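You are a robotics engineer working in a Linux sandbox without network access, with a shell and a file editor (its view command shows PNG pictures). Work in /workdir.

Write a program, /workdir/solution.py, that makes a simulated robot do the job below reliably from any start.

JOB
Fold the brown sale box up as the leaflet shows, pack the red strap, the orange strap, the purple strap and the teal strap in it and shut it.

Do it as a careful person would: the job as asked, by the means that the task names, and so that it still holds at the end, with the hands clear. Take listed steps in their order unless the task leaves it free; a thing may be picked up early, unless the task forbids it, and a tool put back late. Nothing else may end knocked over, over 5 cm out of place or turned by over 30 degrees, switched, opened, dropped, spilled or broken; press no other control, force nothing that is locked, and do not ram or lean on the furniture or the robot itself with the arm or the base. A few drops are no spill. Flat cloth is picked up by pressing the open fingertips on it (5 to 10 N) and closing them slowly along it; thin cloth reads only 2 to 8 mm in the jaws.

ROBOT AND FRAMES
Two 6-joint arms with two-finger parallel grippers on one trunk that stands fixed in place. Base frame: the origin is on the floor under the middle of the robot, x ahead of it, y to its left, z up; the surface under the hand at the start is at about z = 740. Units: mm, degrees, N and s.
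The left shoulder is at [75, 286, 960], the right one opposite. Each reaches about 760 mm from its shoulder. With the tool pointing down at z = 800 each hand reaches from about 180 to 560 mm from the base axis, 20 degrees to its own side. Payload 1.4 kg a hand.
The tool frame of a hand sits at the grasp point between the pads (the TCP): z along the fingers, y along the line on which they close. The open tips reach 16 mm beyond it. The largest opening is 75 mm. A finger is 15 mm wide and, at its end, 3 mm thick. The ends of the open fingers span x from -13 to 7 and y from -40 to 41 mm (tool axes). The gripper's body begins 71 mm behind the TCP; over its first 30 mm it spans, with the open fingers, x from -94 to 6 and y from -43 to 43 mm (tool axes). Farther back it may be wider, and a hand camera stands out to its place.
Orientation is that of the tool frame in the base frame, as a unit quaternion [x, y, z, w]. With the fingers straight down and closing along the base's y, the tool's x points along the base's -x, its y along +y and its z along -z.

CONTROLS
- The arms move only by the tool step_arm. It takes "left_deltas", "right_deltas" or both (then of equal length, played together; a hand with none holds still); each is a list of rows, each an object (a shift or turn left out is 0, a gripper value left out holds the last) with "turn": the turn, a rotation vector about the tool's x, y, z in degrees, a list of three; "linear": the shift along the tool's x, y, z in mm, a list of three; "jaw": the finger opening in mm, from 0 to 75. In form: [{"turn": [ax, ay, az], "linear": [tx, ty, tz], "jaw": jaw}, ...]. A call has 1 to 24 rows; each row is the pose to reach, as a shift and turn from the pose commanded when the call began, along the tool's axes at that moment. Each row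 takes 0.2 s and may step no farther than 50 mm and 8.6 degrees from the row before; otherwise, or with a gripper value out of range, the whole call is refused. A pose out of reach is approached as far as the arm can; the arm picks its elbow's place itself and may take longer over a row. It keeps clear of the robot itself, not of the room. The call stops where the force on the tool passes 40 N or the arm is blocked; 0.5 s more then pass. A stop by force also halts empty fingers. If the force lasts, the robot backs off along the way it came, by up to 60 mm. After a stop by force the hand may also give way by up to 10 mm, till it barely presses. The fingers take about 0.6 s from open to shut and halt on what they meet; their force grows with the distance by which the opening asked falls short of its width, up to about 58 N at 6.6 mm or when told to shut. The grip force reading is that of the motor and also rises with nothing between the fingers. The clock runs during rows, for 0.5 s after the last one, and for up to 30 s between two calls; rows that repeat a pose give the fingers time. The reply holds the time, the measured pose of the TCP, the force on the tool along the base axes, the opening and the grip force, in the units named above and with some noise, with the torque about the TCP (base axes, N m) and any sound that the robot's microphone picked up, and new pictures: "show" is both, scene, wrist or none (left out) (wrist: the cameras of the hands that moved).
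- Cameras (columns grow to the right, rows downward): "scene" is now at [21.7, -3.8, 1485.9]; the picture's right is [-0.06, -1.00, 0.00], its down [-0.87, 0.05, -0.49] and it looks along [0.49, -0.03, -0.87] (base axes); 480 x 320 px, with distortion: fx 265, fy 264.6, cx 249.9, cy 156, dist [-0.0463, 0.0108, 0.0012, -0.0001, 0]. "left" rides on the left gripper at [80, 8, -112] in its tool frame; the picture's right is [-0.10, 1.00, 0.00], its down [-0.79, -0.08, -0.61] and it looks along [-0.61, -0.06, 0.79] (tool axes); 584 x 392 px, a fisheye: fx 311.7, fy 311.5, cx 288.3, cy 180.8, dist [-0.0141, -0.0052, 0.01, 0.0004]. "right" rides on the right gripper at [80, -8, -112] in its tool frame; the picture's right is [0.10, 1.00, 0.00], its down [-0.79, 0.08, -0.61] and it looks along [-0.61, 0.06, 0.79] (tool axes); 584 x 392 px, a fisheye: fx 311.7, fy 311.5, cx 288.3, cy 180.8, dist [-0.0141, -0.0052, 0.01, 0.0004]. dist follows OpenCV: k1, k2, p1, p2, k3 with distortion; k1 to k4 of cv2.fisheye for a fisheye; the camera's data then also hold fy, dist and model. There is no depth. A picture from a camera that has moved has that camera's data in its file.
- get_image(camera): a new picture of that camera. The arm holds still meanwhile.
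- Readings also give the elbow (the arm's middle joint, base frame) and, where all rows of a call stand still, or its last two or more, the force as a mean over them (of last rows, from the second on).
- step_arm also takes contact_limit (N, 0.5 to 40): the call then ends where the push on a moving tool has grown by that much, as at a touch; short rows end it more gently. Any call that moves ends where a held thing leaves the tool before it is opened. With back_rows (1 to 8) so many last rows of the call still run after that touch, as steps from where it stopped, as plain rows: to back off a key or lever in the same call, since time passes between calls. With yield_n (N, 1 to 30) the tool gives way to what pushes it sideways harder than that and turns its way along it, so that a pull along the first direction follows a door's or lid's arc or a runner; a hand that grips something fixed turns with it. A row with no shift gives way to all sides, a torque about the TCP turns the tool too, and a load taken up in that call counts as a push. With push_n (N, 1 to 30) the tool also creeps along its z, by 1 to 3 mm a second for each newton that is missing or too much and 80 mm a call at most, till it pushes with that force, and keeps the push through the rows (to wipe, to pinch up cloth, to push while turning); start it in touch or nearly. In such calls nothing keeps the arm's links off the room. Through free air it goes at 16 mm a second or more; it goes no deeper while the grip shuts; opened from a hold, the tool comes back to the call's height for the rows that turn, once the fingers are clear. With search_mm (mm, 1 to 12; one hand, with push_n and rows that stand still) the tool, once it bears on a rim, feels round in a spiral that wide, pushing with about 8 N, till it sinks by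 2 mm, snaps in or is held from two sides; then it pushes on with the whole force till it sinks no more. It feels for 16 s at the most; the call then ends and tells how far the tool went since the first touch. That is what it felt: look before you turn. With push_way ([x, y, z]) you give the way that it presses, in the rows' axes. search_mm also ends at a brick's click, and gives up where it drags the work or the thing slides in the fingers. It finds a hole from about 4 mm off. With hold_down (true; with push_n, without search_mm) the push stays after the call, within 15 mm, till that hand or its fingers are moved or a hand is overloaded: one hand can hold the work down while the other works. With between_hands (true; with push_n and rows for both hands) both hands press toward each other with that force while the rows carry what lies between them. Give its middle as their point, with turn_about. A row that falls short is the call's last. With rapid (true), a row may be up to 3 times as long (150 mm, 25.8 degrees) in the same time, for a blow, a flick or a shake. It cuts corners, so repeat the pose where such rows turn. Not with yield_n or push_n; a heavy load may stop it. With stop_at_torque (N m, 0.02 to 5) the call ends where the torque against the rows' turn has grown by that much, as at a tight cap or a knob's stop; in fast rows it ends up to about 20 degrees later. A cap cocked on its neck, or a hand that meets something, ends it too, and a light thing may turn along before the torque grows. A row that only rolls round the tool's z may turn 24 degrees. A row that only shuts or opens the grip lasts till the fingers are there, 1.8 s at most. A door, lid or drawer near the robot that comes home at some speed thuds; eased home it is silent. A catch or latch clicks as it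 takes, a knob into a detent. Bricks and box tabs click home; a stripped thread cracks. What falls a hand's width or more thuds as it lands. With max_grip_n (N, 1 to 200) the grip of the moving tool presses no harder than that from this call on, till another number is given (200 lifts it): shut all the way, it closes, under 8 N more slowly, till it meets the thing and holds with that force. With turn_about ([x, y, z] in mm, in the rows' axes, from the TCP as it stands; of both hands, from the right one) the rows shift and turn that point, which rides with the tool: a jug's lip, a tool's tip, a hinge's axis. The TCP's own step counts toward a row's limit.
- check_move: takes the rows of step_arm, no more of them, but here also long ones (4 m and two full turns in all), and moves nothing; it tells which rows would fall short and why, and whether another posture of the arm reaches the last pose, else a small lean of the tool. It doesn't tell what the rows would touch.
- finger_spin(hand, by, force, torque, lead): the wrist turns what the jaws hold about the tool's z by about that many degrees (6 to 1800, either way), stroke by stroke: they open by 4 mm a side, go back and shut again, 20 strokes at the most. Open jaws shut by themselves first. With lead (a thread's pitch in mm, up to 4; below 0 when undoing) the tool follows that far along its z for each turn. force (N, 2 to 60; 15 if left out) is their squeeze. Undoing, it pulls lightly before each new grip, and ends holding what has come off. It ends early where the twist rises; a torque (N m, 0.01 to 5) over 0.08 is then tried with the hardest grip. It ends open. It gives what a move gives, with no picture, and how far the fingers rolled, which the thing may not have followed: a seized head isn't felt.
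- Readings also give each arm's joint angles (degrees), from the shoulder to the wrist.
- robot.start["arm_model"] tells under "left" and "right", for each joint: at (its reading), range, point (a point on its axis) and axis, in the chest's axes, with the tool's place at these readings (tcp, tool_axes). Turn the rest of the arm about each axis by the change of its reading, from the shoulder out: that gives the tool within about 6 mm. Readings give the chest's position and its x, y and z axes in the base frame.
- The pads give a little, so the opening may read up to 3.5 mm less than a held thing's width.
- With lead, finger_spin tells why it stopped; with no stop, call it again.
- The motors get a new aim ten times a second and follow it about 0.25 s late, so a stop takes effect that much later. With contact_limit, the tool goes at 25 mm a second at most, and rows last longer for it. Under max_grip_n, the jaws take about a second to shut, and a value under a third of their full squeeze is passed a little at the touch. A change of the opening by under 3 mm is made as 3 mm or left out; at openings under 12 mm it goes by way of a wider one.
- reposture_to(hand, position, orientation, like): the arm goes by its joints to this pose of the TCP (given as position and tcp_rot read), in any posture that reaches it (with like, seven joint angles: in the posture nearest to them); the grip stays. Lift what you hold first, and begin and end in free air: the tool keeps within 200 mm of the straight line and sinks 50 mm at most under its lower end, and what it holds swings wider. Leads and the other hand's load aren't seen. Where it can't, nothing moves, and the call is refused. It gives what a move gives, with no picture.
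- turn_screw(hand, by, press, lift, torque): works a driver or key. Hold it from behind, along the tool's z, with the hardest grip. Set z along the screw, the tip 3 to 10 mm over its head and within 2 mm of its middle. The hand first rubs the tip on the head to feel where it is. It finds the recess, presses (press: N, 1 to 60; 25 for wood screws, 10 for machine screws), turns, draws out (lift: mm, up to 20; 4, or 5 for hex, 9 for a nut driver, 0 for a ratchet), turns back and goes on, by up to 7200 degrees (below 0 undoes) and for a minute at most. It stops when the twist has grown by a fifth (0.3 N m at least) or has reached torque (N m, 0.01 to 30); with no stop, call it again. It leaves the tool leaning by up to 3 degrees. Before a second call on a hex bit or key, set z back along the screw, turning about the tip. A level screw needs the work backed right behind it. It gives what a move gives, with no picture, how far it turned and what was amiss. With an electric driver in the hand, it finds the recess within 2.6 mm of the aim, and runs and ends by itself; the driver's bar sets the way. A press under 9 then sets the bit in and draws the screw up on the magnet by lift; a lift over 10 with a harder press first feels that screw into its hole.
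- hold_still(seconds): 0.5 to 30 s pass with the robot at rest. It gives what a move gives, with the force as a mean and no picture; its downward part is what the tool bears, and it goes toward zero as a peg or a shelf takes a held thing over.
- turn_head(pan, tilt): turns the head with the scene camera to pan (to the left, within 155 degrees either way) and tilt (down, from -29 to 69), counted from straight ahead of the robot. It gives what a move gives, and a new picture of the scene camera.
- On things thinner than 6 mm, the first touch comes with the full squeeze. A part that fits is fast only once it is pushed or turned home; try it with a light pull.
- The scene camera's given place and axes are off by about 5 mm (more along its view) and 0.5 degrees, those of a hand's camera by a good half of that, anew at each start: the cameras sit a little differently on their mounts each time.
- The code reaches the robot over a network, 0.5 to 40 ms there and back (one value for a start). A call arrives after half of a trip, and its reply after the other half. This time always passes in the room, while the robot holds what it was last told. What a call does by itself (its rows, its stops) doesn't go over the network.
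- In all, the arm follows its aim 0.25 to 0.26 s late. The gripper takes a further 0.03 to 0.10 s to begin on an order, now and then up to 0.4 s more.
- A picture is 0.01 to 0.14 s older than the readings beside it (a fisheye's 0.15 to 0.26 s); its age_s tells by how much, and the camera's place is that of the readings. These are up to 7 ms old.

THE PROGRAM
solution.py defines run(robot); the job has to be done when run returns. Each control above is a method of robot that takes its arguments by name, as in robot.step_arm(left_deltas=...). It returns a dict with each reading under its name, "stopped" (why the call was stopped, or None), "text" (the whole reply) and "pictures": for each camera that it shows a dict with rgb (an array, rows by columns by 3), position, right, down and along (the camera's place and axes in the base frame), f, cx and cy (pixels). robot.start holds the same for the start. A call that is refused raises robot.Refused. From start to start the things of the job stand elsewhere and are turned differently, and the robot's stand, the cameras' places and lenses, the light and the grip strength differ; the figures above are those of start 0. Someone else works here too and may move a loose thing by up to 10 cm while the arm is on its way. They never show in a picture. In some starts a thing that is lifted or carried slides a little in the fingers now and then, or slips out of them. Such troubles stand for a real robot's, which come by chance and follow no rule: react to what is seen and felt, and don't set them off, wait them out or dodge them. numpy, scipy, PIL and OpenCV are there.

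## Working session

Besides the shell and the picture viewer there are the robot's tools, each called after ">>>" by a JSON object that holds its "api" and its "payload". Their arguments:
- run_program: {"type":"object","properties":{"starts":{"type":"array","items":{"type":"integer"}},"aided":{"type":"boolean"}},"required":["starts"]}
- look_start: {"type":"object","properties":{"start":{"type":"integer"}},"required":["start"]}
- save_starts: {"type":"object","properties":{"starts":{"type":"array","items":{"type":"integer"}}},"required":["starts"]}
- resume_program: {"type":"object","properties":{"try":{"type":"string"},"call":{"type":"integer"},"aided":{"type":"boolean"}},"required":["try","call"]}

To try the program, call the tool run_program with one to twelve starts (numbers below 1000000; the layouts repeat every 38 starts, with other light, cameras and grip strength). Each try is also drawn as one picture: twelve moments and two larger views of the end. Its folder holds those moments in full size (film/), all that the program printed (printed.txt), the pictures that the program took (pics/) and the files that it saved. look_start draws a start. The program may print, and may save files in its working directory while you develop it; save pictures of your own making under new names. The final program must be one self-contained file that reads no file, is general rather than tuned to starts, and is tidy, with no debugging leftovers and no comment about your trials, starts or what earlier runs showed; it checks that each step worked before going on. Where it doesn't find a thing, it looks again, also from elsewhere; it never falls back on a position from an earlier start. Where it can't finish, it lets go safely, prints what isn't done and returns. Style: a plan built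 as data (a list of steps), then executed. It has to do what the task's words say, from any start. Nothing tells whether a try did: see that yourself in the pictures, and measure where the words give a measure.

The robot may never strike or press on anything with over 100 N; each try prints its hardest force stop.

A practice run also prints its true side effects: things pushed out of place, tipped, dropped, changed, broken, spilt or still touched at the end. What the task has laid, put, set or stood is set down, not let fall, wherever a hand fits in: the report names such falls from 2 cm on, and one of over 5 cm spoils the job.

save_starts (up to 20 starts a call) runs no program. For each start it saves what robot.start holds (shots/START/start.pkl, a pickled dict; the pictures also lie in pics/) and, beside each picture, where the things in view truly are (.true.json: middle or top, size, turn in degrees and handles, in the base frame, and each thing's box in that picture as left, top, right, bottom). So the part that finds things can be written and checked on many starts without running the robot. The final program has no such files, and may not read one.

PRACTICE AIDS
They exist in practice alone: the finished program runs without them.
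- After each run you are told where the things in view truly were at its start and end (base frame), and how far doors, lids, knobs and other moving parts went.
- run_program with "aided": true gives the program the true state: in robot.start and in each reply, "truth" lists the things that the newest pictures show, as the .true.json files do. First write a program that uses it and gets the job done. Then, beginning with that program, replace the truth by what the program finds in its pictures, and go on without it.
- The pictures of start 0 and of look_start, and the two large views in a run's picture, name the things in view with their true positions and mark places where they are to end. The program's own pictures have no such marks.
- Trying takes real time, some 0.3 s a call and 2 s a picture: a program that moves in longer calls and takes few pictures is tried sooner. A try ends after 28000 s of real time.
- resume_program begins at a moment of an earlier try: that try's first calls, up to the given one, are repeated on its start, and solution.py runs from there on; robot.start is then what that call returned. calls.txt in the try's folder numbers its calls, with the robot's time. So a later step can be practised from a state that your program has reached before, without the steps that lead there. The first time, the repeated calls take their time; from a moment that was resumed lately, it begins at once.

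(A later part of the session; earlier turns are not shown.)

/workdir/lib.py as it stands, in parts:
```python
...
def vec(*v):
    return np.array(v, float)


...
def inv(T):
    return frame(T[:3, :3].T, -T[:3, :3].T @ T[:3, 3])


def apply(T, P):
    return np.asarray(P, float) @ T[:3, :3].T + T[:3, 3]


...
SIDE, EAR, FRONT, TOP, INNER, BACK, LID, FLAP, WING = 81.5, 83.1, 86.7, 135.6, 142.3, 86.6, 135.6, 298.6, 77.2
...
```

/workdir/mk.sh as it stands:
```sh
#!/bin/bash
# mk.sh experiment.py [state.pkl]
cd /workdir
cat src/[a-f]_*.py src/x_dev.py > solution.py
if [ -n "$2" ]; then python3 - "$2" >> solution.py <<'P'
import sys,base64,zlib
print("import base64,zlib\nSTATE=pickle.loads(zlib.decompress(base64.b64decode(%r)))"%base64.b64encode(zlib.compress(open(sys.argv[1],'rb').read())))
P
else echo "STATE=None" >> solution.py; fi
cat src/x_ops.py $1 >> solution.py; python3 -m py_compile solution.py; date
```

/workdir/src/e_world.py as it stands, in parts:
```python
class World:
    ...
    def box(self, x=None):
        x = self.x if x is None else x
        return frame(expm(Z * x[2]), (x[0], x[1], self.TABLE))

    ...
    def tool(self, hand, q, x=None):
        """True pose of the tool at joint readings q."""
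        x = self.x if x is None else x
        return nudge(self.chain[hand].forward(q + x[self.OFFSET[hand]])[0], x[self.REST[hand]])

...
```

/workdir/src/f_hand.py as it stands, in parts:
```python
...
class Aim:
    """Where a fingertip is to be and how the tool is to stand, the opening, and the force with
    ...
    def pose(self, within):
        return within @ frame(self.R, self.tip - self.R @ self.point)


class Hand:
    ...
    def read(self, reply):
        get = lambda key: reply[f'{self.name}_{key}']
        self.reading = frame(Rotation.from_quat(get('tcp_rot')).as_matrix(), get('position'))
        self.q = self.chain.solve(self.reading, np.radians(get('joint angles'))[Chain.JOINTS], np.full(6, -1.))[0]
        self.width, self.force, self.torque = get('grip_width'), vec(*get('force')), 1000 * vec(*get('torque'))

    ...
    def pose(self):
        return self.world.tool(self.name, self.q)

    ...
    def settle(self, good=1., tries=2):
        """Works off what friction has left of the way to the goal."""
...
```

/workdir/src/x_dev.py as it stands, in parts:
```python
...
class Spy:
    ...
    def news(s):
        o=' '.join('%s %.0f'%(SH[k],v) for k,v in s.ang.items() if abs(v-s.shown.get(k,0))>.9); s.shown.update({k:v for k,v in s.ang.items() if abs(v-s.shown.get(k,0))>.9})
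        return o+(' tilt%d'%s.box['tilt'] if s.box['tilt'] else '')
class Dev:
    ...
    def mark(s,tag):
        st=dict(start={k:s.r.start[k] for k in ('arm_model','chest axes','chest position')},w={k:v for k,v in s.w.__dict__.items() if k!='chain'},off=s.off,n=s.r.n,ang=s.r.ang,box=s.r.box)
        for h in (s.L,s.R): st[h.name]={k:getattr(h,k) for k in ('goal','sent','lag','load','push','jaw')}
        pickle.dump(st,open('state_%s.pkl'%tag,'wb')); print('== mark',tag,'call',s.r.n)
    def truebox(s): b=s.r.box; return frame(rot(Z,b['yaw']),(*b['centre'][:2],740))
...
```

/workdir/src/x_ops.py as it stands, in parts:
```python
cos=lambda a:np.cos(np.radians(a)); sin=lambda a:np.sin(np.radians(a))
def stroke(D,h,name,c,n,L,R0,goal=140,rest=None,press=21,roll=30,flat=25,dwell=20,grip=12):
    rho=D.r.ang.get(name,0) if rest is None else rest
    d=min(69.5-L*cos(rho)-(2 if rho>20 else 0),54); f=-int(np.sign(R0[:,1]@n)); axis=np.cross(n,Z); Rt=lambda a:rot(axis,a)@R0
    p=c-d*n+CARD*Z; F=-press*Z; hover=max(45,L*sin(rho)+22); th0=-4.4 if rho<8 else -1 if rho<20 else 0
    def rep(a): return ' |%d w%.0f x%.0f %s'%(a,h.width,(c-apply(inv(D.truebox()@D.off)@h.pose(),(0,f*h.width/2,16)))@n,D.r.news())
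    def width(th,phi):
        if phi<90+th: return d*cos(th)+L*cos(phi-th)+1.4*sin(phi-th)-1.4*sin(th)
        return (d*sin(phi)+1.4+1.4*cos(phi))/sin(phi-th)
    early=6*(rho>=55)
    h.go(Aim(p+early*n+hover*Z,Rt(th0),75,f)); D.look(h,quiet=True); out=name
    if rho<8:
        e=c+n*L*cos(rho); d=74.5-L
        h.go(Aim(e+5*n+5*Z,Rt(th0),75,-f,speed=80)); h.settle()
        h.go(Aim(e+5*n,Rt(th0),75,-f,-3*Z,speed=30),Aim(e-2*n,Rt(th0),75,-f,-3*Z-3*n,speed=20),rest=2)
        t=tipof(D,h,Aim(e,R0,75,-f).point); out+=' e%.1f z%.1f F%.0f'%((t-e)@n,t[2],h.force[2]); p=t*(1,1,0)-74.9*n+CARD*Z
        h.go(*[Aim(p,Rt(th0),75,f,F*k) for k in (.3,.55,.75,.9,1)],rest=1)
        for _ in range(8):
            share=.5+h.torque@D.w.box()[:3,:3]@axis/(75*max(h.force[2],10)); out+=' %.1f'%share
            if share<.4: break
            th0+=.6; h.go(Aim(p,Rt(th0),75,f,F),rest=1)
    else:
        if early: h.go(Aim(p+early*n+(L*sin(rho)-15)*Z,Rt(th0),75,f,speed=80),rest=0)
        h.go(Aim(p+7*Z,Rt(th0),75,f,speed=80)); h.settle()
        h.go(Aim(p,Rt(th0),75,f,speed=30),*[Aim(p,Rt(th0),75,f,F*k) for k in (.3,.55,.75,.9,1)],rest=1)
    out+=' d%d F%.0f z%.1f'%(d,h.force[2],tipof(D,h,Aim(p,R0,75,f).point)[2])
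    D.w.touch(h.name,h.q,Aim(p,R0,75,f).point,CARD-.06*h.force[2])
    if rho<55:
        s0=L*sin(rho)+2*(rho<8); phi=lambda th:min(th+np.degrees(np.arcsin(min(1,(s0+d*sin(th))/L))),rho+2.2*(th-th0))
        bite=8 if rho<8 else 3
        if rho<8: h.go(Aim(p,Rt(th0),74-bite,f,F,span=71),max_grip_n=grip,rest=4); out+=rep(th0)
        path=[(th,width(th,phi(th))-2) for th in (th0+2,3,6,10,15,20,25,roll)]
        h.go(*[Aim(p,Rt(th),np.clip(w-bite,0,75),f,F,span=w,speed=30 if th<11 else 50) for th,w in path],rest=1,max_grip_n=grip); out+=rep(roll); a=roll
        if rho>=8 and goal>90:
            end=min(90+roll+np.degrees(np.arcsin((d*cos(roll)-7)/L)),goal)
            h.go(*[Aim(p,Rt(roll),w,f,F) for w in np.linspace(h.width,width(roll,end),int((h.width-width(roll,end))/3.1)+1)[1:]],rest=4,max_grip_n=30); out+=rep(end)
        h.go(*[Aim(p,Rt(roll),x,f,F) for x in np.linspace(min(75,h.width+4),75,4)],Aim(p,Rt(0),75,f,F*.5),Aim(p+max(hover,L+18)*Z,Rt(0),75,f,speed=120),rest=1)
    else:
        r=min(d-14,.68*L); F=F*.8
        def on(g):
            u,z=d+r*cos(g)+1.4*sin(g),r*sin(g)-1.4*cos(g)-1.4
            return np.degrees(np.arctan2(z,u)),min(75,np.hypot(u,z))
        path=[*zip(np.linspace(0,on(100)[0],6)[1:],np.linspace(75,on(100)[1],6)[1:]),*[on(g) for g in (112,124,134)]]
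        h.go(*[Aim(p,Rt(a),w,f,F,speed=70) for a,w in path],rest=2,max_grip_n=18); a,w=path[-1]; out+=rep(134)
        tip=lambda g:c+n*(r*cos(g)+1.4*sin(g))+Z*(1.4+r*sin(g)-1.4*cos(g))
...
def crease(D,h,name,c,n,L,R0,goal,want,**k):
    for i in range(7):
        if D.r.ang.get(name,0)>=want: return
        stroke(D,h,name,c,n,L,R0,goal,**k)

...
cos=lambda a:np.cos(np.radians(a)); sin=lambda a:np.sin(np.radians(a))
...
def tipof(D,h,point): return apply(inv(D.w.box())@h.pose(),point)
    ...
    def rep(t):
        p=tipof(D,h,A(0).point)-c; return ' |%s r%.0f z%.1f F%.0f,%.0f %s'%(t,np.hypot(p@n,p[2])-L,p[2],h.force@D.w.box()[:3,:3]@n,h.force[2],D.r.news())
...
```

```bash
cd /workdir && python3 - <<'E'
s=open('src/x_ops.py').read()
a=s.index("    if rho<8:\n        e=c+n*L"); b=s.index("    if rho<55:\n")
s=s[:a]+'''    if early: h.go(Aim(p+early*n+(L*sin(rho)-15)*Z,Rt(th0),75,f,speed=80),rest=0)
    h.go(Aim(p+8*Z,Rt(th0),75,f,speed=80)); h.settle()
    h.go(Aim(p,Rt(th0),75,f,speed=30),*[Aim(p,Rt(th0),75,f,F*k) for k in (.3,.55,.75,.9,1)],rest=1); out+=' d%d'%d+rep(th0)
'''+s[b:]
s=s.replace("""        if rho<8: h.go(Aim(p,Rt(th0),74-bite,f,F,span=71),max_grip_n=grip,rest=4); out+=rep(th0)
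""","""        if rho<8:
            h.go(Aim(p,Rt(th0),L+3,f,F,span=d+L-2),max_grip_n=grip,rest=3); out+=rep(th0)
            d=h.width+1.5-L*cos(rho); p[:2]=tipof(D,h,Aim(p,R0,h.width,f).point)[:2]
""").replace("th0=-4.4 if rho<8","th0=-4.3 if rho<8").replace("rest=None,press=21","rest=None,press=23").replace("d=min(69.5-L*cos(rho)-(2 if rho>20 else 0),54)","d=min(71-L*cos(rho)-(3 if rho>20 else 0),54)")
s=s.replace("""    def rep(a): return ' |%d w%.0f x%.0f %s'%(a,h.width,(c-apply(inv(D.truebox()@D.off)@h.pose(),(0,f*h.width/2,16)))@n,D.r.news())""",
"""    def rep(a):
        t=apply(inv(D.truebox()@D.off)@h.pose(),(0,f*h.width/2,16)); G=h.force@D.w.box()[:3,:3]
        return ' |%d w%.0f x%.0f z%.1f F%.0f,%.0f g%.0f %s'%(a,h.width,(c-t)@n,t[2],G@n,G[2],D.r.last[h.name+'_grasp_force'],D.r.news())""")
s=s.replace("""            h.go(*[Aim(p,Rt(roll),w,f,F) for w in np.linspace(h.width,width(roll,end),int((h.width-width(roll,end))/3.1)+1)[1:]],rest=4,max_grip_n=30); out+=rep(end)
""","""            ws=np.linspace(h.width,width(roll,end),int((h.width-width(roll,end))/3.1)+1)[1:]
            for part in np.array_split(ws,3): h.go(*[Aim(p,Rt(roll),w,f,F) for w in part],rest=2,max_grip_n=30); out+=rep(end)
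""")
open('src/x_ops.py','w').write(s)
E
cat > e.py <<'E'
def go(D,L,R):
    for s,m in ((-1,'-'),(1,'+')): crease(D,L,'wing'+m,vec(s*WING,225,0),s*X,40.8,tool(-90),168,88,flat=18,dwell=8)
    D.mark('wings')
E
./mk.sh e.py runs/053_start1/state_flap.pkl
```

```text
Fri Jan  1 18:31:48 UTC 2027
```

>>> {"api": "resume_program", "payload": {"try": "053_start1", "call": 392, "aided": true}}

```text
start 1: the program ran to its end; ended at 950 s after 104 calls; force stops 1, the hardest at 42 N; side effects: none; picture: runs/058_start1/film.png
truly, at the start (base frame, mm): brown sale box middle [390.0, -96.0, 741.0], turned 1.0 degrees; red strap middle [642.0, 340.0, 750.0], turned 92.0 degrees; brown sale box inside top [390.0, -94.0, 743.0], turned 1.0 degrees; orange strap middle [520.0, 357.0, 750.0], turned -107.0 degrees; purple strap middle [430.0, -369.0, 750.0], turned 40.0 degrees; teal strap middle [517.0, -411.0, 750.0], turned 61.0 degrees; brown sale box left lid wing middle [289.0, 122.0, 741.0], turned to 0.0 degrees (shut 90.0, open 0.0); brown sale box lid middle [385.0, 121.0, 741.0], turned to 0.0 degrees (shut 90.0, open 0.0); brown sale box left back ear middle [282.0, 12.0, 741.0], turned to 0.0 degrees (shut 90.0, open 0.0); brown sale box back wall middle [387.0, 15.0, 741.0], turned to -0.0 degrees (shut 90.0, open 0.0); brown sale box left front ear middle [287.0, -211.0, 741.0], turned to -0.0 degrees (shut 90.0, open 0.0); brown sale box front wall middle [393.0, -207.0, 741.0], turned to -0.0 degrees (shut 90.0, open 0.0); brown sale box wall top middle [394.0, -235.0, 741.0], turned to -0.0 degrees (shut 90.0, open 0.0); brown sale box inner wall middle [395.0, -263.0, 741.0], turned to 0.0 degrees (shut 90.0, open 0.0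); brown sale box lid flap middle [382.0, 222.0, 741.0], turned to 0.0 degrees (shut 90.0, open 0.0); brown sale box left side middle [284.0, -99.0, 741.0], turned to -0.0 degrees (shut 90.0, open 0.0)
truly, at the end (base frame, mm): brown sale box middle [381.0, -106.0, 742.0], turned -1.0 degrees; red strap middle [642.0, 340.0, 750.0], turned 92.0 degrees; brown sale box inside top [381.0, -105.0, 743.0], turned -1.0 degrees; purple strap middle [430.0, -369.0, 750.0], turned 40.0 degrees; teal strap middle [517.0, -411.0, 750.0], turned 61.0 degrees; brown sale box right lid wing middle [480.0, 112.0, 750.0], turned to 25.8 degrees (shut 90.0, open 0.0); brown sale box lid middle [386.0, 111.0, 741.0], turned to 0.0 degrees (shut 90.0, open 0.0); brown sale box lid flap middle [387.0, 191.0, 762.0], turned to 94.1 degrees (shut 90.0, open 0.0); brown sale box right back ear middle [437.0, -23.0, 766.0], turned to 86.5 degrees (shut 90.0, open 0.0); brown sale box back wall middle [383.0, 5.0, 742.0], turned to -0.0 degrees (shut 90.0, open 0.0); brown sale box left lid wing middle [308.0, 116.0, 761.0], turned to 88.9 degrees (shut 90.0, open 0.0); brown sale box left back ear middle [329.0, -20.0, 766.0], turned to 87.1 degrees (shut 90.0, open 0.0); brown sale box right side middle [462.0, -108.0, 766.0], turned to 90.0 degrees (shut 90.0, open 0.0); brown sale box wall top middle [379.0, -190.0, 791.0], turned to 87.8 degrees (shut 90.0, open 0.0); leaflet middle [698.0, -51.0, 873.0], turned -91.0 degrees; brown sale box front wall middle [379.0, -193.0, 766.0], turned to 89.4 degrees (shut 90.0, open 0.0)
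truly, parts that move: brown sale box left lid wing turns from 90 (shut) to 0 (open) degrees: 0 at the start, 0 to 157.6 on the way, 88.9 at the end; brown sale box lid turns from 90 (shut) to 0 (open) degrees: 0 at the start, -0.1 to 0.1 on the way, 0 at the end; brown sale box left back ear turns from 90 (shut) to 0 (open) degrees: 0 at the start, 0 to 87.3 on the way, 87.1 at the end; brown sale box back wall turns from 90 (shut) to 0 (open) degrees: -0 at the start, -0.1 to -0 on the way, -0 at the end; brown sale box left front ear turns from 90 (shut) to 0 (open) degrees: -0 at the start, -0 to -0 on the way, -0 at the end; brown sale box front wall turns from 90 (shut) to 0 (open) degrees: -0 at the start, -0 to 89.4 on the way, 89.4 at the end; brown sale box wall top turns from 90 (shut) to 0 (open) degrees: -0 at the start, -0 to 87.9 on the way, 87.8 at the end; brown sale box inner wall turns from 90 (shut) to 0 (open) degrees: 0 at the start, 0 to 91.3 on the way, 91.3 at the end
wing- d30 |-4 w75 x25 z0.1 F3,28 g0 BE- 87 FE- 90 F 89 T 88 I 91 FL 94 S- 90 FE+ 90 S+ 90 BE+ 87 |-4 w67 x26 z1.9 F4,27 g8  |30 w53 x28 z3.6 F3,24 g0 W- 6 | rest 
wing- d30 |-4 w75 x29 z1.5 F1,26 g0  |-4 w71 x30 z1.8 F4,26 g12  |30 w53 x20 z3.7 F1,22 g5 W- 63 | rest W- 30
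wing- d32 |0 w75 x34 z1.5 F2,26 g0  |30 w43 x36 z3.3 F4,24 g0 W- 103 |151 w33 x37 z3.2 F3,25 g0 W- 118 |151 w25 x37 z3.3 F4,23 g0 W- 136 |151 w18 x37 z3.1 F4,25 g0 W- 154 | rest W- 81
wing- d54 |0 w74 x51 z1.4 F3,27 g0  |134 w42 x52 z3.7 F-2,19 g0 W- 127 |168 w40 x53 z2.6 F2,21 g4 W- 158 F21 | rest W- 89
  look left 0.42 box [392.1 -93.6] -3.0 err [-11.9  -5. ] -1.0 
wing+ d30 |-4 w74 x27 z3.3 F-9,25 g0  |-4 w64 x21 z2.1 F-0,22 g10  |30 w50 x26 z0.8 F0,23 g0  | rest 
wing+ d30 |-4 w74 x29 z4.1 F-11,25 g0  |-4 w61 x19 z2.1 F-4,20 g10  |30 w48 x25 z0.2 F-0,22 g0  | rest 
  look left 0.43 box [389.7 -95. ] -4.7 err [-6.4 -3.6] 0.7 
wing+ d30 |-4 w74 x28 z3.7 F-6,26 g0  |-4 w64 x25 z1.8 F0,21 g11  |30 w50 x28 z0.9 F-2,23 g0  | rest 
  look left 0.40 box [389.7 -95. ] -4.7 err [-5.3 -4.5] -0.3 
wing+ d30 |-4 w74 x27 z2.6 F-11,24 g0  |-4 w68 x23 z2.0 F1,20 g16  |30 w54 x29 z0.1 F-0,22 g0 W+ 4 | rest 
  look left 0.41 box [389.7 -95. ] -4.7 err [-3.3 -4.3] -0.3 
wing+ d30 |-4 w74 x27 z5.4 F-9,26 g0 W+ 2 tilt2 |-4 w44 x-0 z2.2 F-0,20 g9 W+ 0 |30 w32 x-2 z-0.3 F2,21 g0 W+ 4 | rest 
wing+ d30 |-4 w74 x27 z2.8 F-5,25 g0  |-4 w63 x22 z1.3 F-1,21 g13  |30 w48 x16 z-0.4 F1,20 g1 W+ 43 | rest W+ 21
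   !! stop stopped in row 3 (left hand): the force on the tool passed its limit at 42 N (the readings are from after the 
wing+ d29 |0 w75 x27 z1.6 F-3,25 g0  |30 w50 x24 z0.1 F3,18 g3 W+ 56 |147 w38 x6 z0.0 F6,15 g1 W+ 43 |147 w31 x1 z5.0 F6,16 g19 W+ 46 |147 w29 x0 z6.1 F6,19 g28 W+ 47 | rest W+ 26
== mark wings call 496
```

```bash
cd /workdir && ls && wc -l src/* && cat src/a_math.py src/c_model.py src/d_view.py
```

```text
__pycache__
cam.py
e.py
ex.py
geo.py
kin.py
last.sh
lay.py
lib.py
lib0.py
lib1.py
mk.sh
mont.py
ov.py
pics
reach.py
rect.py
runs
shots
show.py
solution.py
src
start0
stiff.py
t1.py
t2.py
t3.py
t4.py
t5.py
t6.py
t7.py
t8.py
tk.py
v
   69 src/a_math.py
   41 src/b_kin.py
   82 src/c_model.py
   78 src/d_view.py
  151 src/e_world.py
  125 src/f_hand.py
   49 src/x_cal.py
   76 src/x_dev.py
   49 src/x_fin.py
  159 src/x_ops.py
  879 total
import re

import numpy as np
import cv2
from scipy.ndimage import map_coordinates
from scipy.spatial.transform import Rotation

X, Y, Z = np.eye(3)
DOWN = np.diag([-1., 1., -1.])
HANDS = ('left', 'right')


def vec(*v):
    return np.array(v, float)


def unit(v):
    return v / np.linalg.norm(v, axis=-1, keepdims=True)


def expm(v):
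    return Rotation.from_rotvec(v).as_matrix()


def logm(R):
    return Rotation.from_matrix(R).as_rotvec()


def rot(axis, deg):
    return expm(unit(np.asarray(axis, float)) * np.radians(deg))


def heading(deg):
    return rot(Z, deg) @ X


def wrap(deg):
    return (deg + 180) % 360 - 180


def frame(R=np.eye(3), p=(0, 0, 0)):
    T = np.eye(4)
    T[:3, :3], T[:3, 3] = R, p
    return T


def inv(T):
    return frame(T[:3, :3].T, -T[:3, :3].T @ T[:3, 3])


def apply(T, P):
    return np.asarray(P, float) @ T[:3, :3].T + T[:3, 3]


def nudge(T, d):
    """T shifted by d[:3] (mm) and turned in place by d[3:] (rad), in the axes it is given in."""
    return frame(expm(d[3:]) @ T[:3, :3], T[:3, 3] + d[:3])


def gap(T, U):
    """The d for which nudge(U, d) is T."""
    return np.r_[T[:3, 3] - U[:3, 3], logm(T[:3, :3] @ U[:3, :3].T)]


def tool(body, toward=0., tilt=0.):
    """Fingers down with the gripper's body on the side of heading `body`, then leant so that
    they point toward heading `toward`."""
    return rot(heading(toward - 90), tilt) @ rot(Z, body) @ DOWN


# The blank, flat, in the box frame: origin on the table under the middle of the base, the lid
# toward +y.  A panel is (parent, point on its crease, way from the crease to the panel, outline).
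CARD = 2.8
SIDE, EAR, FRONT, TOP, INNER, BACK, LID, FLAP, WING = 81.5, 83.1, 86.7, 135.6, 142.3, 86.6, 135.6, 298.6, 77.2
SIDE_EDGE, INNER_EDGE, FLAP_EDGE, WING_EDGE = 131., 188.5, 339., 118.


def both_sides(half):
    return half + [(-x, y) for x, y in half[::-1]]


PANELS = {
    'base': (None, None, None, both_sides([(SIDE, -FRONT), (SIDE, BACK)])),
    'front': ('base', (0, -FRONT), -Y, both_sides([(82.5, -TOP), (82.5, -FRONT)])),
    'top': ('front', (0, -TOP), -Y, both_sides([(79, -INNER), (79, -TOP)])),
    'inner': ('top', (0, -INNER), -Y, both_sides([(76.5, -INNER_EDGE), (79, -INNER)])),
    'back': ('base', (0, BACK), Y, both_sides([(82.5, BACK), (82.5, LID)])),
    'lid': ('back', (0, LID), Y, both_sides([(WING, LID), (WING, FLAP)])),
    'flap': ('lid', (0, FLAP), Y, both_sides([(73, FLAP), (61, FLAP_EDGE)]))}
for mark, s in (('+', 1), ('-', -1)):
    for name, parent, crease, way, outline in (
            ('side', 'base', (SIDE, 0), s * X,
             [(SIDE, -EAR), (SIDE_EDGE, -EAR), (SIDE_EDGE, EAR), (SIDE, EAR)]),
            ('front ear', 'side' + mark, (0, -EAR), -Y,
             [(84.5, -EAR), (84.5, -141.3), (119.5, -141.3), (129.3, -123), (129.3, -EAR)]),
            ('back ear', 'side' + mark, (0, EAR), Y,
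             [(84.5, EAR), (84.5, 139.5), (119.2, 139.5), (129.2, 120), (129.2, EAR)]),
            ('wing', 'lid', (WING, 0), s * X,
             [(WING, 140), (88.5, 146), (98, 155), (109.8, 171.5), (WING_EDGE, 187), (WING_EDGE, 276), (WING, 289.8)])):
        PANELS[name + mark] = (parent, (s * crease[0], crease[1]), way, [(s * x, y) for x, y in outline])
NAMES = list(PANELS)


def placed(angles):
    """Where each panel of the flat blank gets to when its creases stand at these angles."""
    out = {}
    for name, (parent, crease, way, _) in PANELS.items():
        out[name] = np.eye(4)
        if parent:
            pivot, R = vec(*crease, CARD / 2), rot(np.cross(way, Z), angles.get(name, 0.))
            out[name] = out[parent] @ frame(R, pivot - R @ pivot)
    return out


def family(name):
    return [name] + [n for child in NAMES if PANELS[child][0] == name for n in family(child)]


def outline_marks(spacing=5.):
    """Points along all panel edges (flat blank), their outward normals, panel and edge numbers."""
    points, normals, owners, edges, walls = [], [], [], [], []
    for k, name in enumerate(NAMES):
        corners = np.array([(*c, CARD / 2) for c in PANELS[name][3]])
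        walls.append([])
        for i, (a, b) in enumerate(zip(corners, np.roll(corners, -1, 0))):
            out = unit(np.cross(b - a, Z))
            out *= np.sign(out @ (a - corners.mean(0)))
            walls[k].append((*out[:2], out @ a))
            count = int(np.linalg.norm(b - a) / spacing)
            for t in (np.arange(count) + .5) / max(count, 1):
                points.append(a + (b - a) * t), normals.append(out), owners.append(k), edges.append(i)
    return np.array(points), np.array(normals), np.array(owners), np.array(edges), [np.array(w) for w in walls]


MARKS, MARK_OUT, MARK_PANEL, MARK_EDGE, WALLS = outline_marks()


def first_hit(panels, eye, targets):
    """For rays from the eye through the targets: number of the nearest panel (-1: none) and how
    far along it is met (1: at the target)."""
    which, depth = np.full(len(targets), -1), np.full(len(targets), np.inf)
    for k, name in enumerate(NAMES):
        back = inv(panels[name])
        e, d = apply(back, eye), (targets - eye) @ back[:3, :3].T
        for level in (0, CARD / 2, CARD):
            t = (level - e[2]) / np.where(np.abs(d[:, 2]) < 1e-9, 1e-9, d[:, 2])
            xy = e[:2] + t[:, None] * d[:, :2]
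            hit = (t > 0) & (t < depth) & (xy @ WALLS[k][:, :2].T <= WALLS[k][:, 2]).all(1)
            which[hit], depth[hit] = k, t[hit]
    return which, depth


class Picture:
    """One camera picture with its lens."""

    def __init__(self, data, hand=None):
        self.data, self.rgb, self.hand = data, np.asarray(data['rgb'], np.float32), hand and hand.name
        axes = np.array([data['right'], data['down'], data['along']], float).T
        self.pose = frame(expm(logm(axes)), data['position'])
        if hand:
            self.q, self.jaw, self.on_tool = hand.q, hand.width, inv(hand.reading) @ self.pose
        smooth = cv2.GaussianBlur(self.rgb, (0, 0), .7)
        self.light = smooth.mean(2)
        self.brown = (smooth[..., 0] - smooth[..., 2]) / (self.light + 10)

    def project(self, P):
        """Pixels of points given in the camera's own axes."""
        c, k = self.data, self.data['dist']
        x, y, z = np.moveaxis(P, -1, 0)
        if c['model'] == 'fisheye':
            r = np.hypot(x, y) + 1e-9
            t = np.arctan2(r, z)
            scale = t * np.polyval([k[3], k[2], k[1], k[0], 1], t * t) / r
            u, v = x * scale, y * scale
        else:
            a, b = x / np.maximum(z, 1), y / np.maximum(z, 1)
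            r2 = np.minimum(a * a + b * b, 2.5)
            scale = np.polyval([k[4], k[1], k[0], 1], r2)
            u = a * scale + 2 * k[2] * a * b + k[3] * (r2 + 2 * a * a)
            v = b * scale + k[2] * (r2 + 2 * b * b) + 2 * k[3] * a * b
        return np.stack([c['cx'] + c['f'] * u, c['cy'] + c['fy'] * v], -1)

    def sample(self, layer, uv, outside=np.nan):
        return map_coordinates(layer, [uv[..., 1], uv[..., 0]], order=1, cval=outside)

    def finger_end(self, guess):
        """Pixel of the dark fingertip that stands out upward near the guess, or None."""
        u, v = np.round(guess).astype(int)
        patch = self.rgb[v - 22:v + 34, u - 30:u + 31].mean(2)
        dark, clear = np.percentile(patch[-8:], 10), np.median(patch[:8])
        if clear < 1.5 * dark:
            return None
        _, labels = cv2.connectedComponents((patch < .65 * dark + .35 * clear).astype(np.uint8))
        finger = labels == labels[-3, patch[-3].argmin()]
        top = np.flatnonzero(finger.any(1))[0]
        if not 4 < top < 44:
            return None
        middle = int(np.flatnonzero(finger[top + 2]).mean())
        if not 8 < middle < 52:
            return None
        end = patch[top - 4:top + 7, middle - 8:middle + 9]
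        dark, clear = np.sort(end[-2:].ravel())[:4].mean(), np.median(end[:2])
        cover = np.clip(1.4 * (clear - end) / (clear - dark) - .2, 0, 1)
        row = np.interp(3, np.maximum.accumulate(cover.sum(1)), np.arange(11))
        band = cover[int(row) + 1:int(row) + 4].sum(0)
        if not 9 < band.sum() < 27:
            return None
        return vec(u - 38 + middle + band @ np.arange(17) / band.sum(), v - 26 + top + row)

    def card_edges(self, pixels, normals, reach):
        """Looks along each normal for the step from card to background.  Returns how far off it
        lies, where one was found, and where neither the frame nor a gripper is in the way."""
        far = np.ceil(reach.max(initial=3))
        steps = np.arange(-far - 4, far + 4.1, .5)
        lines = pixels[:, None] + normals[:, None] * steps[:, None]
        brown, light = self.sample(self.brown, lines), self.sample(self.light, lines)
        drop = brown[:, 4:-12] - brown[:, 12:-4]
        usable = (light[:, 16:] > .5 * light[:, :-16]) & np.isfinite(drop) & (np.abs(steps[8:-8]) <= reach[:, None])
        drop = np.where(usable, drop, -1)
        rows, best = np.arange(len(pixels)), (drop - .002 * np.abs(steps[8:-8])).argmax(1)
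        edge = brown[rows[:, None], best[:, None] + np.arange(17)]
        inside, outside = edge[:, :3].mean(1), edge[:, -3:].mean(1)
        part = np.clip((edge[:, 2:-2] - outside[:, None]) / (inside - outside + 1e-9)[:, None], 0, 1).sum(1)
        miss = steps[best + 2] + .5 * (part - .5)
        found = (drop[rows, best] > .2) & (inside - outside > .2) & np.isfinite(miss)
        card = np.median(light[rows, best][found]) if found.any() else 100
        middle = len(steps) // 2
        return miss, found, found | (light[:, middle - 8:middle + 9].min(1) > .55 * card)
```

```bash
cd /workdir && cat src/e_world.py src/f_hand.py src/b_kin.py
```

```text
class World:
    """What is known of the box and of the robot's own errors, as one Kalman filter."""
    BOX, SCENE = slice(0, 3), slice(27, 33)
    OFFSET = {'left': slice(3, 9), 'right': slice(9, 15)}
    REST = {'left': slice(15, 21), 'right': slice(21, 27)}
    CREASE = {name: 32 + k for k, name in enumerate(NAMES) if k}
    REST_SPREAD = vec(1.2, 1.2, 1.2, .004, .004, .004)
    TABLE = 740.

    def __init__(self, start):
        self.chain = {hand: Chain(start, hand) for hand in HANDS}
        self.mount = {hand: np.zeros(6) for hand in HANDS}
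        self.seen_at = {hand: np.zeros(6) for hand in HANDS}
        self.x = np.zeros(32 + len(NAMES))
        offsets = np.radians([1, 1, 1.5, 2.5, 2, 2])
        self.P = np.diag(np.r_[30, 30, .1, offsets, offsets, self.REST_SPREAD, self.REST_SPREAD,
                               5, 5, 8, .01, .01, .01, [.003] * (len(NAMES) - 1)] ** 2)

    def box(self, x=None):
        x = self.x if x is None else x
        return frame(expm(Z * x[2]), (x[0], x[1], self.TABLE))

    def angles(self, x=None):
        x = self.x if x is None else x
        return {name: np.degrees(x[i]) for name, i in self.CREASE.items()}

    def tool(self, hand, q, x=None):
        """True pose of the tool at joint readings q."""
        x = self.x if x is None else x
        return nudge(self.chain[hand].forward(q + x[self.OFFSET[hand]])[0], x[self.REST[hand]])

    def joints(self, hand, T, q=None):
        """Joint readings that truly put the tool at T, and the room left to the limits."""
        offset = self.x[self.OFFSET[hand]]
        q, room = self.chain[hand].solve(nudge(T, -self.x[self.REST[hand]]), None if q is None else q + offset, offset)
        return q - offset, room

    def loosen(self, shift=3., turn=1.5):
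        self.P[self.BOX, self.BOX] += np.diag(vec(shift, shift, np.radians(turn)) ** 2)

    def expect(self, name, angle, spread):
        i = self.CREASE[name]
        self.P[i], self.P[:, i] = 0, 0
        self.x[i], self.P[i, i] = np.radians(angle), np.radians(spread) ** 2

    def camera(self, view, x=None):
        """True pose of a view's camera, the point about which its errors turn it, and how it
        moves with the filter's state."""
        x = self.x if x is None else x
        follows = np.zeros((6, len(x)))
        if view.hand is None:
            follows[:, self.SCENE] = np.eye(6)
            pose = nudge(view.pose, x[self.SCENE])
            return pose, pose[:3, 3], follows
        follows[:, self.OFFSET[view.hand]] = self.chain[view.hand].forward(view.q + x[self.OFFSET[view.hand]])[1]
        follows[:, self.REST[view.hand]] = np.eye(6)
        T = self.tool(view.hand, view.q, x)
        return T @ nudge(view.on_tool, self.mount[view.hand]), T[:3, 3], follows

    def calibrate_mount(self, views):
        """Places a hand's camera on its tool by where the open fingertips show in its pictures."""
        ends = [vec(6.3, side * (views[0].jaw / 2 + 1.7), 15) for side in (-1, 1)]
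        pixels = lambda d: views[0].project(apply(inv(nudge(views[0].on_tool, np.r_[d, 0, 0, 0])), ends))
        found = [[p for p in (view.finger_end(guess) for view in views) if p is not None] for guess in pixels([0] * 3)]
        if all(found):
            found, d = np.array([np.median(f, 0) for f in found]), np.zeros(3)
            for _ in range(3):
                J = np.array([(pixels(d + step) - pixels(d)).ravel() for step in np.eye(3)]).T
                d += np.linalg.solve(J.T @ J + .02 * np.eye(3), J.T @ (found - pixels(d)).ravel() - .02 * d)
            self.mount[views[0].hand][:3] = d

    def rim(self, view, x):
        """The marks on the box's outline against the background: places, outward ways, numbers."""
        box, panels = self.box(x), placed(self.angles(x))
        eye = apply(inv(box), self.camera(view, x)[0][:3, 3])
        T = np.array([panels[name] for name in NAMES])[MARK_PANEL]
        P = np.einsum('nij,nj->ni', T[:, :3, :3], MARKS) + T[:, :3, 3]
        out, up = np.einsum('nij,nj->ni', T[:, :3, :3], MARK_OUT), T[:, :3, 2]
        across = unit(np.cross(np.cross(up, out), P - eye))
        across *= np.sign((across * out).sum(1))[:, None]
        P += up * (CARD / 2 * np.sign((across * up).sum(1)))[:, None]
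        step = across * np.linalg.norm(P - eye, axis=1)[:, None]
        free = (first_hit(panels, eye, np.r_[P + .004 * step, P + .02 * step])[0] < 0).reshape(2, -1).all(0)
        return apply(box, P[free]), across[free] @ box[:3, :3].T, np.flatnonzero(free)

    def slopes(self, view, x, P, marks, normals):
        """How the marks move along their normals in the picture with the filter's state."""
        camera, centre, follows = self.camera(view, x)
        pixels = lambda P: (view.project(apply(inv(camera), P)) * normals).sum(1)
        now = pixels(P)
        g = np.array([(pixels(P + .1 * axis) - now) / .1 for axis in np.eye(3)]).T
        box, panels = self.box(x), placed(self.angles(x))
        J = -np.c_[g, np.cross(P - centre, g)] @ follows
        J[:, :2], J[:, 2] = g[:, :2], np.cross(P - box[:3, 3], g)[:, 2]
        for name, i in self.CREASE.items():
            _, crease, way, _ = PANELS[name]
            T = box @ panels[name]
            moves = np.isin(MARK_PANEL[marks], [NAMES.index(n) for n in family(name)])
            J[:, i] = moves * (np.cross(P - apply(T, (*crease, CARD / 2)), g) @ T[:3, :3] @ np.cross(way, Z))
        return now, J

    def age(self, hand, q):
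        """The part of an arm's error that the joint offsets leave over fades as the arm moves."""
        keep, i = np.exp(-np.linalg.norm(q - self.seen_at[hand]) / .5), self.REST[hand]
        self.x[i] *= keep
        self.P[i] *= keep
        self.P[:, i] *= keep
        self.P[i, i] += (1 - keep ** 2) * np.diag(self.REST_SPREAD ** 2)
        self.seen_at[hand] = q

    def touch(self, hand, q, point, height, spread=.4):
        """Takes in that this point of the tool is at this height over the table."""
        self.age(hand, q)
        T, H = self.tool(hand, q), np.zeros(len(self.x))
        H[self.REST[hand]] = np.r_[Z, np.cross(T[:3, :3] @ point, Z)]
        H[self.OFFSET[hand]] = H[self.REST[hand]] @ self.chain[hand].forward(q + self.x[self.OFFSET[hand]])[1]
        gain = self.P @ H / (H @ self.P @ H + spread ** 2)
        self.x += gain * (self.TABLE + height - apply(T, point)[2])
        self.P -= np.outer(gain, H @ self.P)

    def fit(self, view, x):
        """Best state for this view, searched from x; its covariance; the marks that agree."""
        known, spread = np.linalg.inv(self.P), self.P
        for most in (36, 24, 14, 8, 5, 3, 3):
            P, across, marks = self.rim(view, x)
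            to_camera = inv(self.camera(view, x)[0])
            pixels = view.project(apply(to_camera, P))
            normals = unit(view.project(apply(to_camera, P + across)) - pixels)
            now, J = self.slopes(view, x, P, marks, normals)
            reach = np.clip(2 + 3 * np.sqrt(np.einsum('ij,jk,ik->i', J, self.P, J)), 3, most)
            miss, found, open_view = view.card_edges(pixels, normals, reach)
            J, miss, reach, step = J[found], miss[found], reach[found], np.zeros(len(x))
            for tight in (1.5, 2.5, 4, 5):
                weight = 1 / (1 + ((miss - J @ step) / np.maximum(.8, reach / tight)) ** 2) / np.maximum(1, reach / 4) ** 2
                spread = np.linalg.inv(known + J.T @ (J * weight[:, None]))
                step = spread @ (J.T @ (weight * miss) - known @ (x - self.x))
            x = x + step
        good = np.abs(miss - J @ step) < 1.5
        return x, spread, marks[found][good], marks[open_view]

    def update(self, view):
        """Takes a view in; returns the share of the box's outline that showed where it should."""
        if view.hand:
            self.age(view.hand, view.q)
        x, spread, good, tried = self.fit(view, self.x)
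        share = len(good) / max(len(tried), 30)
        if share > .5:
            self.x, self.P = x, (spread + spread.T) / 2
        return share


class Trouble(Exception):
    """A step that did not work."""


class Aim:
    """Where a fingertip is to be and how the tool is to stand, the opening, and the force with
    which the tip is to press.  finger: -1 or 1 for the tip on that side of the tool's y, 0 for
    the point between the tips.  span: the opening that the jaws will truly have, if it differs."""

    def __init__(self, tip, R, jaw, finger=0, push=(0, 0, 0), span=None, speed=200):
        self.tip, self.R, self.jaw, self.push, self.speed = vec(*tip), R, jaw, vec(*push), speed
        self.point = vec(1.2 - np.clip(35 * R[2, 0], -5.2, 5.2), finger * (jaw if span is None else span) / 2, 16)

    def pose(self, within):
        return within @ frame(self.R, self.tip - self.R @ self.point)


class Hand:
    """Moves one arm to true poses: its joint offsets, friction and softness are made up for."""
    LAG = np.radians([.2, .8, .6, .55, .48, .42])
    STIFF = vec(80, 80, 80, 10, 10, 10) * 1000

    def __init__(self, robot, world, name):
        self.robot, self.world, self.name, self.chain = robot, world, name, world.chain[name]
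        self.read(robot.start)
        self.jaw = 75.
        self.restart()

    def read(self, reply):
        get = lambda key: reply[f'{self.name}_{key}']
        self.reading = frame(Rotation.from_quat(get('tcp_rot')).as_matrix(), get('position'))
        self.q = self.chain.solve(self.reading, np.radians(get('joint angles'))[Chain.JOINTS], np.full(6, -1.))[0]
        self.width, self.force, self.torque = get('grip_width'), vec(*get('force')), 1000 * vec(*get('torque'))

    def restart(self):
        self.goal, self.sent, self.lag = self.q, self.q, np.zeros(6)
        self.load, self.push = np.zeros(6), np.zeros(3)

    def pose(self):
        return self.world.tool(self.name, self.q)

    def rows(self, aims, within):
        """Joint commands and openings that lead through the aims."""
        rows = []
        for aim in aims:
            start, end = self.world.tool(self.name, self.goal), aim.pose(within)
            a, b, turn = apply(start, aim.point), apply(end, aim.point), gap(end, start)[3:]
            first, change = self.push, within[:3, :3] @ aim.push - self.push
            count = int(np.ceil(max(1, 5 * np.linalg.norm(b - a) / aim.speed, np.linalg.norm(change) / 8,
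                                    np.degrees(np.linalg.norm(turn)) / min(7, aim.speed / 10))))
            for part in np.arange(1, count + 1) / count:
                R = expm(turn * part) @ start[:3, :3]
                q, room = self.world.joints(self.name, frame(R, a + (b - a) * part - R @ aim.point), self.goal)
                if room < -8:
                    self.goal, self.push = self.sent - self.lag - self.load, first
                    raise Trouble(f'the {self.name} hand does not reach that far')
                self.push = first + change * part
                load = self.chain.forward(q)[1].T @ np.r_[self.push, np.cross(R @ aim.point, self.push)] / self.STIFF
                self.lag = np.clip(self.lag + 3 * (q + load - self.goal - self.load), -self.LAG, self.LAG)
                self.goal, self.load, self.jaw = q, load, aim.jaw
                rows.append((q + load + self.lag, self.jaw))
        return rows

    def room(self, aims, within=None):
        """Degrees that the joints have to spare at the worst of these aims."""
        within, q, least = self.world.box() if within is None else within, None, np.inf
        for aim in aims:
            q, room = self.world.joints(self.name, aim.pose(within), q)
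            least = min(least, room)
        return least

    def go(self, *aims, within=None, rest=3, **options):
        jaw, rows = self.jaw, self.rows(aims, self.world.box() if within is None else within)
        rows += rows[-1:] * max(rest, rows[-1][1] != ([(0, jaw)] + rows)[-2][1])
        jaws = [jaw] + [row[1] for row in rows]
        return play({self: [(q, jaw) for (q, _), jaw in zip(rows, jaws)]}, **options)

    def settle(self, good=1., tries=2):
        """Works off what friction has left of the way to the goal."""
        for _ in range(tries):
            J, short, lag = self.chain.forward(self.q)[1], self.goal - self.q, self.sent - self.q
            if np.linalg.norm(J[:3] @ short) < good:
                break
            way, matters = np.sign(short), np.abs(short) * np.linalg.norm(J[:3], axis=0) > .4
            self.lag = np.where(matters, way * np.maximum(way * lag, .8 * self.LAG), lag - short)
            play({self: [(self.goal + self.lag, self.jaw)] * 3})

    def view(self):
        return Picture(self.robot.get_image(camera=self.name)['pictures'][self.name], self)


def play(rows, **options):
    """Sends joint commands for one hand or both; returns why they were cut short, or None.  Card
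    that slides out from between the fingers does not count as a reason."""
    rows = {hand: list(commands) for hand, commands in rows.items()}
    while any(rows.values()):
        deltas, sent, taken = {}, {hand: hand.sent for hand in rows}, []
        for _ in range(24):
            whole = True
            for hand, commands in rows.items():
                q, jaw = commands[0] if commands else (sent[hand], hand.jaw)
                d = gap(hand.chain.forward(q)[0], hand.chain.forward(sent[hand])[0])
                parts = int(max(np.linalg.norm(d[:3]) / 48, np.degrees(np.linalg.norm(d[3:])) / 8.3)) + 1
                sent[hand], whole = sent[hand] + (q - sent[hand]) / parts, whole and parts == 1
                D = inv(hand.chain.forward(hand.sent)[0]) @ hand.chain.forward(sent[hand])[0]
                deltas.setdefault(hand.name + '_deltas', []).append(
                    dict(linear=D[:3, 3].tolist(), turn=np.degrees(logm(D[:3, :3])).tolist(), jaw=float(jaw)))
            taken.append(rows)
            rows = {hand: commands[whole:] for hand, commands in rows.items()}
            if not any(rows.values()):
                break
        reply = hand.robot.step_arm(**deltas, **options)
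        cut = reply['stopped'] or next((line for line in reply['text'].split('\n') if 'out of reach' in line), None)
        slid = cut and re.search(r'row (\d+).*held thing left', cut)
        for hand in rows:
            hand.read(reply)
            hand.sent = hand.q if cut else sent[hand]
            if cut and not slid:
                hand.restart()
        if slid:
            rows = taken[min(int(slid[1]), len(taken)) - 1]
        elif cut:
            return cut
    return None

class Chain:
    """Kinematics of one arm; angles in radians."""
    JOINTS = [0, 1, 3, 4, 5, 6]
    STRAIGHT = np.radians(14)

    def __init__(self, start, hand):
        model = start['arm_model'][hand]
        chest = frame(np.array(start['chest axes'], float).T, start['chest position'])
        pick = lambda key: np.array(model[key], float)[self.JOINTS]
        self.at, self.limits = np.radians(pick('at')), np.radians(pick('range'))
        self.limits[2, 0] = self.STRAIGHT
        self.points, self.axes = apply(chest, pick('point')), unit(pick('axis') @ chest[:3, :3].T)
        self.home = chest @ frame(expm(logm(np.array(model['tool_axes'], float).T)), model['tcp'])

    def forward(self, q):
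        """Tool pose, its Jacobian, and a point on each joint's axis."""
        R, t, points, axes = np.eye(3), np.zeros(3), [], []
        for turn, point, axis in zip(expm(self.axes * (q - self.at)[:, None]), self.points, self.axes):
            points.append(R @ point + t)
            axes.append(R @ axis)
            t = t + R @ (point - turn @ point)
            R = R @ turn
        T, points, axes = frame(R, t) @ self.home, np.array(points), np.array(axes)
        return T, np.r_[np.cross(axes, T[:3, 3] - points).T, axes.T], points

    def solve(self, T, q=None, offset=np.zeros(6)):
        """Joint angles for T, and the degrees left to the nearest limit (below 0: out of reach)."""
        q = np.radians([0, 20, 80, 50, 90, 0.]) if q is None else q.copy()
        weight = vec(1, 1, 1, 200, 200, 200)
        for _ in range(30):
            now, J, _ = self.forward(q)
            e, J = gap(T, now) * weight, J * weight[:, None]
            if np.linalg.norm(e) < .05:
                break
            step = np.linalg.solve(J.T @ J + 25 * np.eye(6), J.T @ e)
            q += step * min(1, .45 / np.abs(step).max())
            q[2] = max(q[2], self.STRAIGHT + offset[2])
        room = np.degrees(np.minimum(q - offset - self.limits[:, 0], self.limits[:, 1] - q + offset).min())
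        return q, room - np.linalg.norm(e)
```

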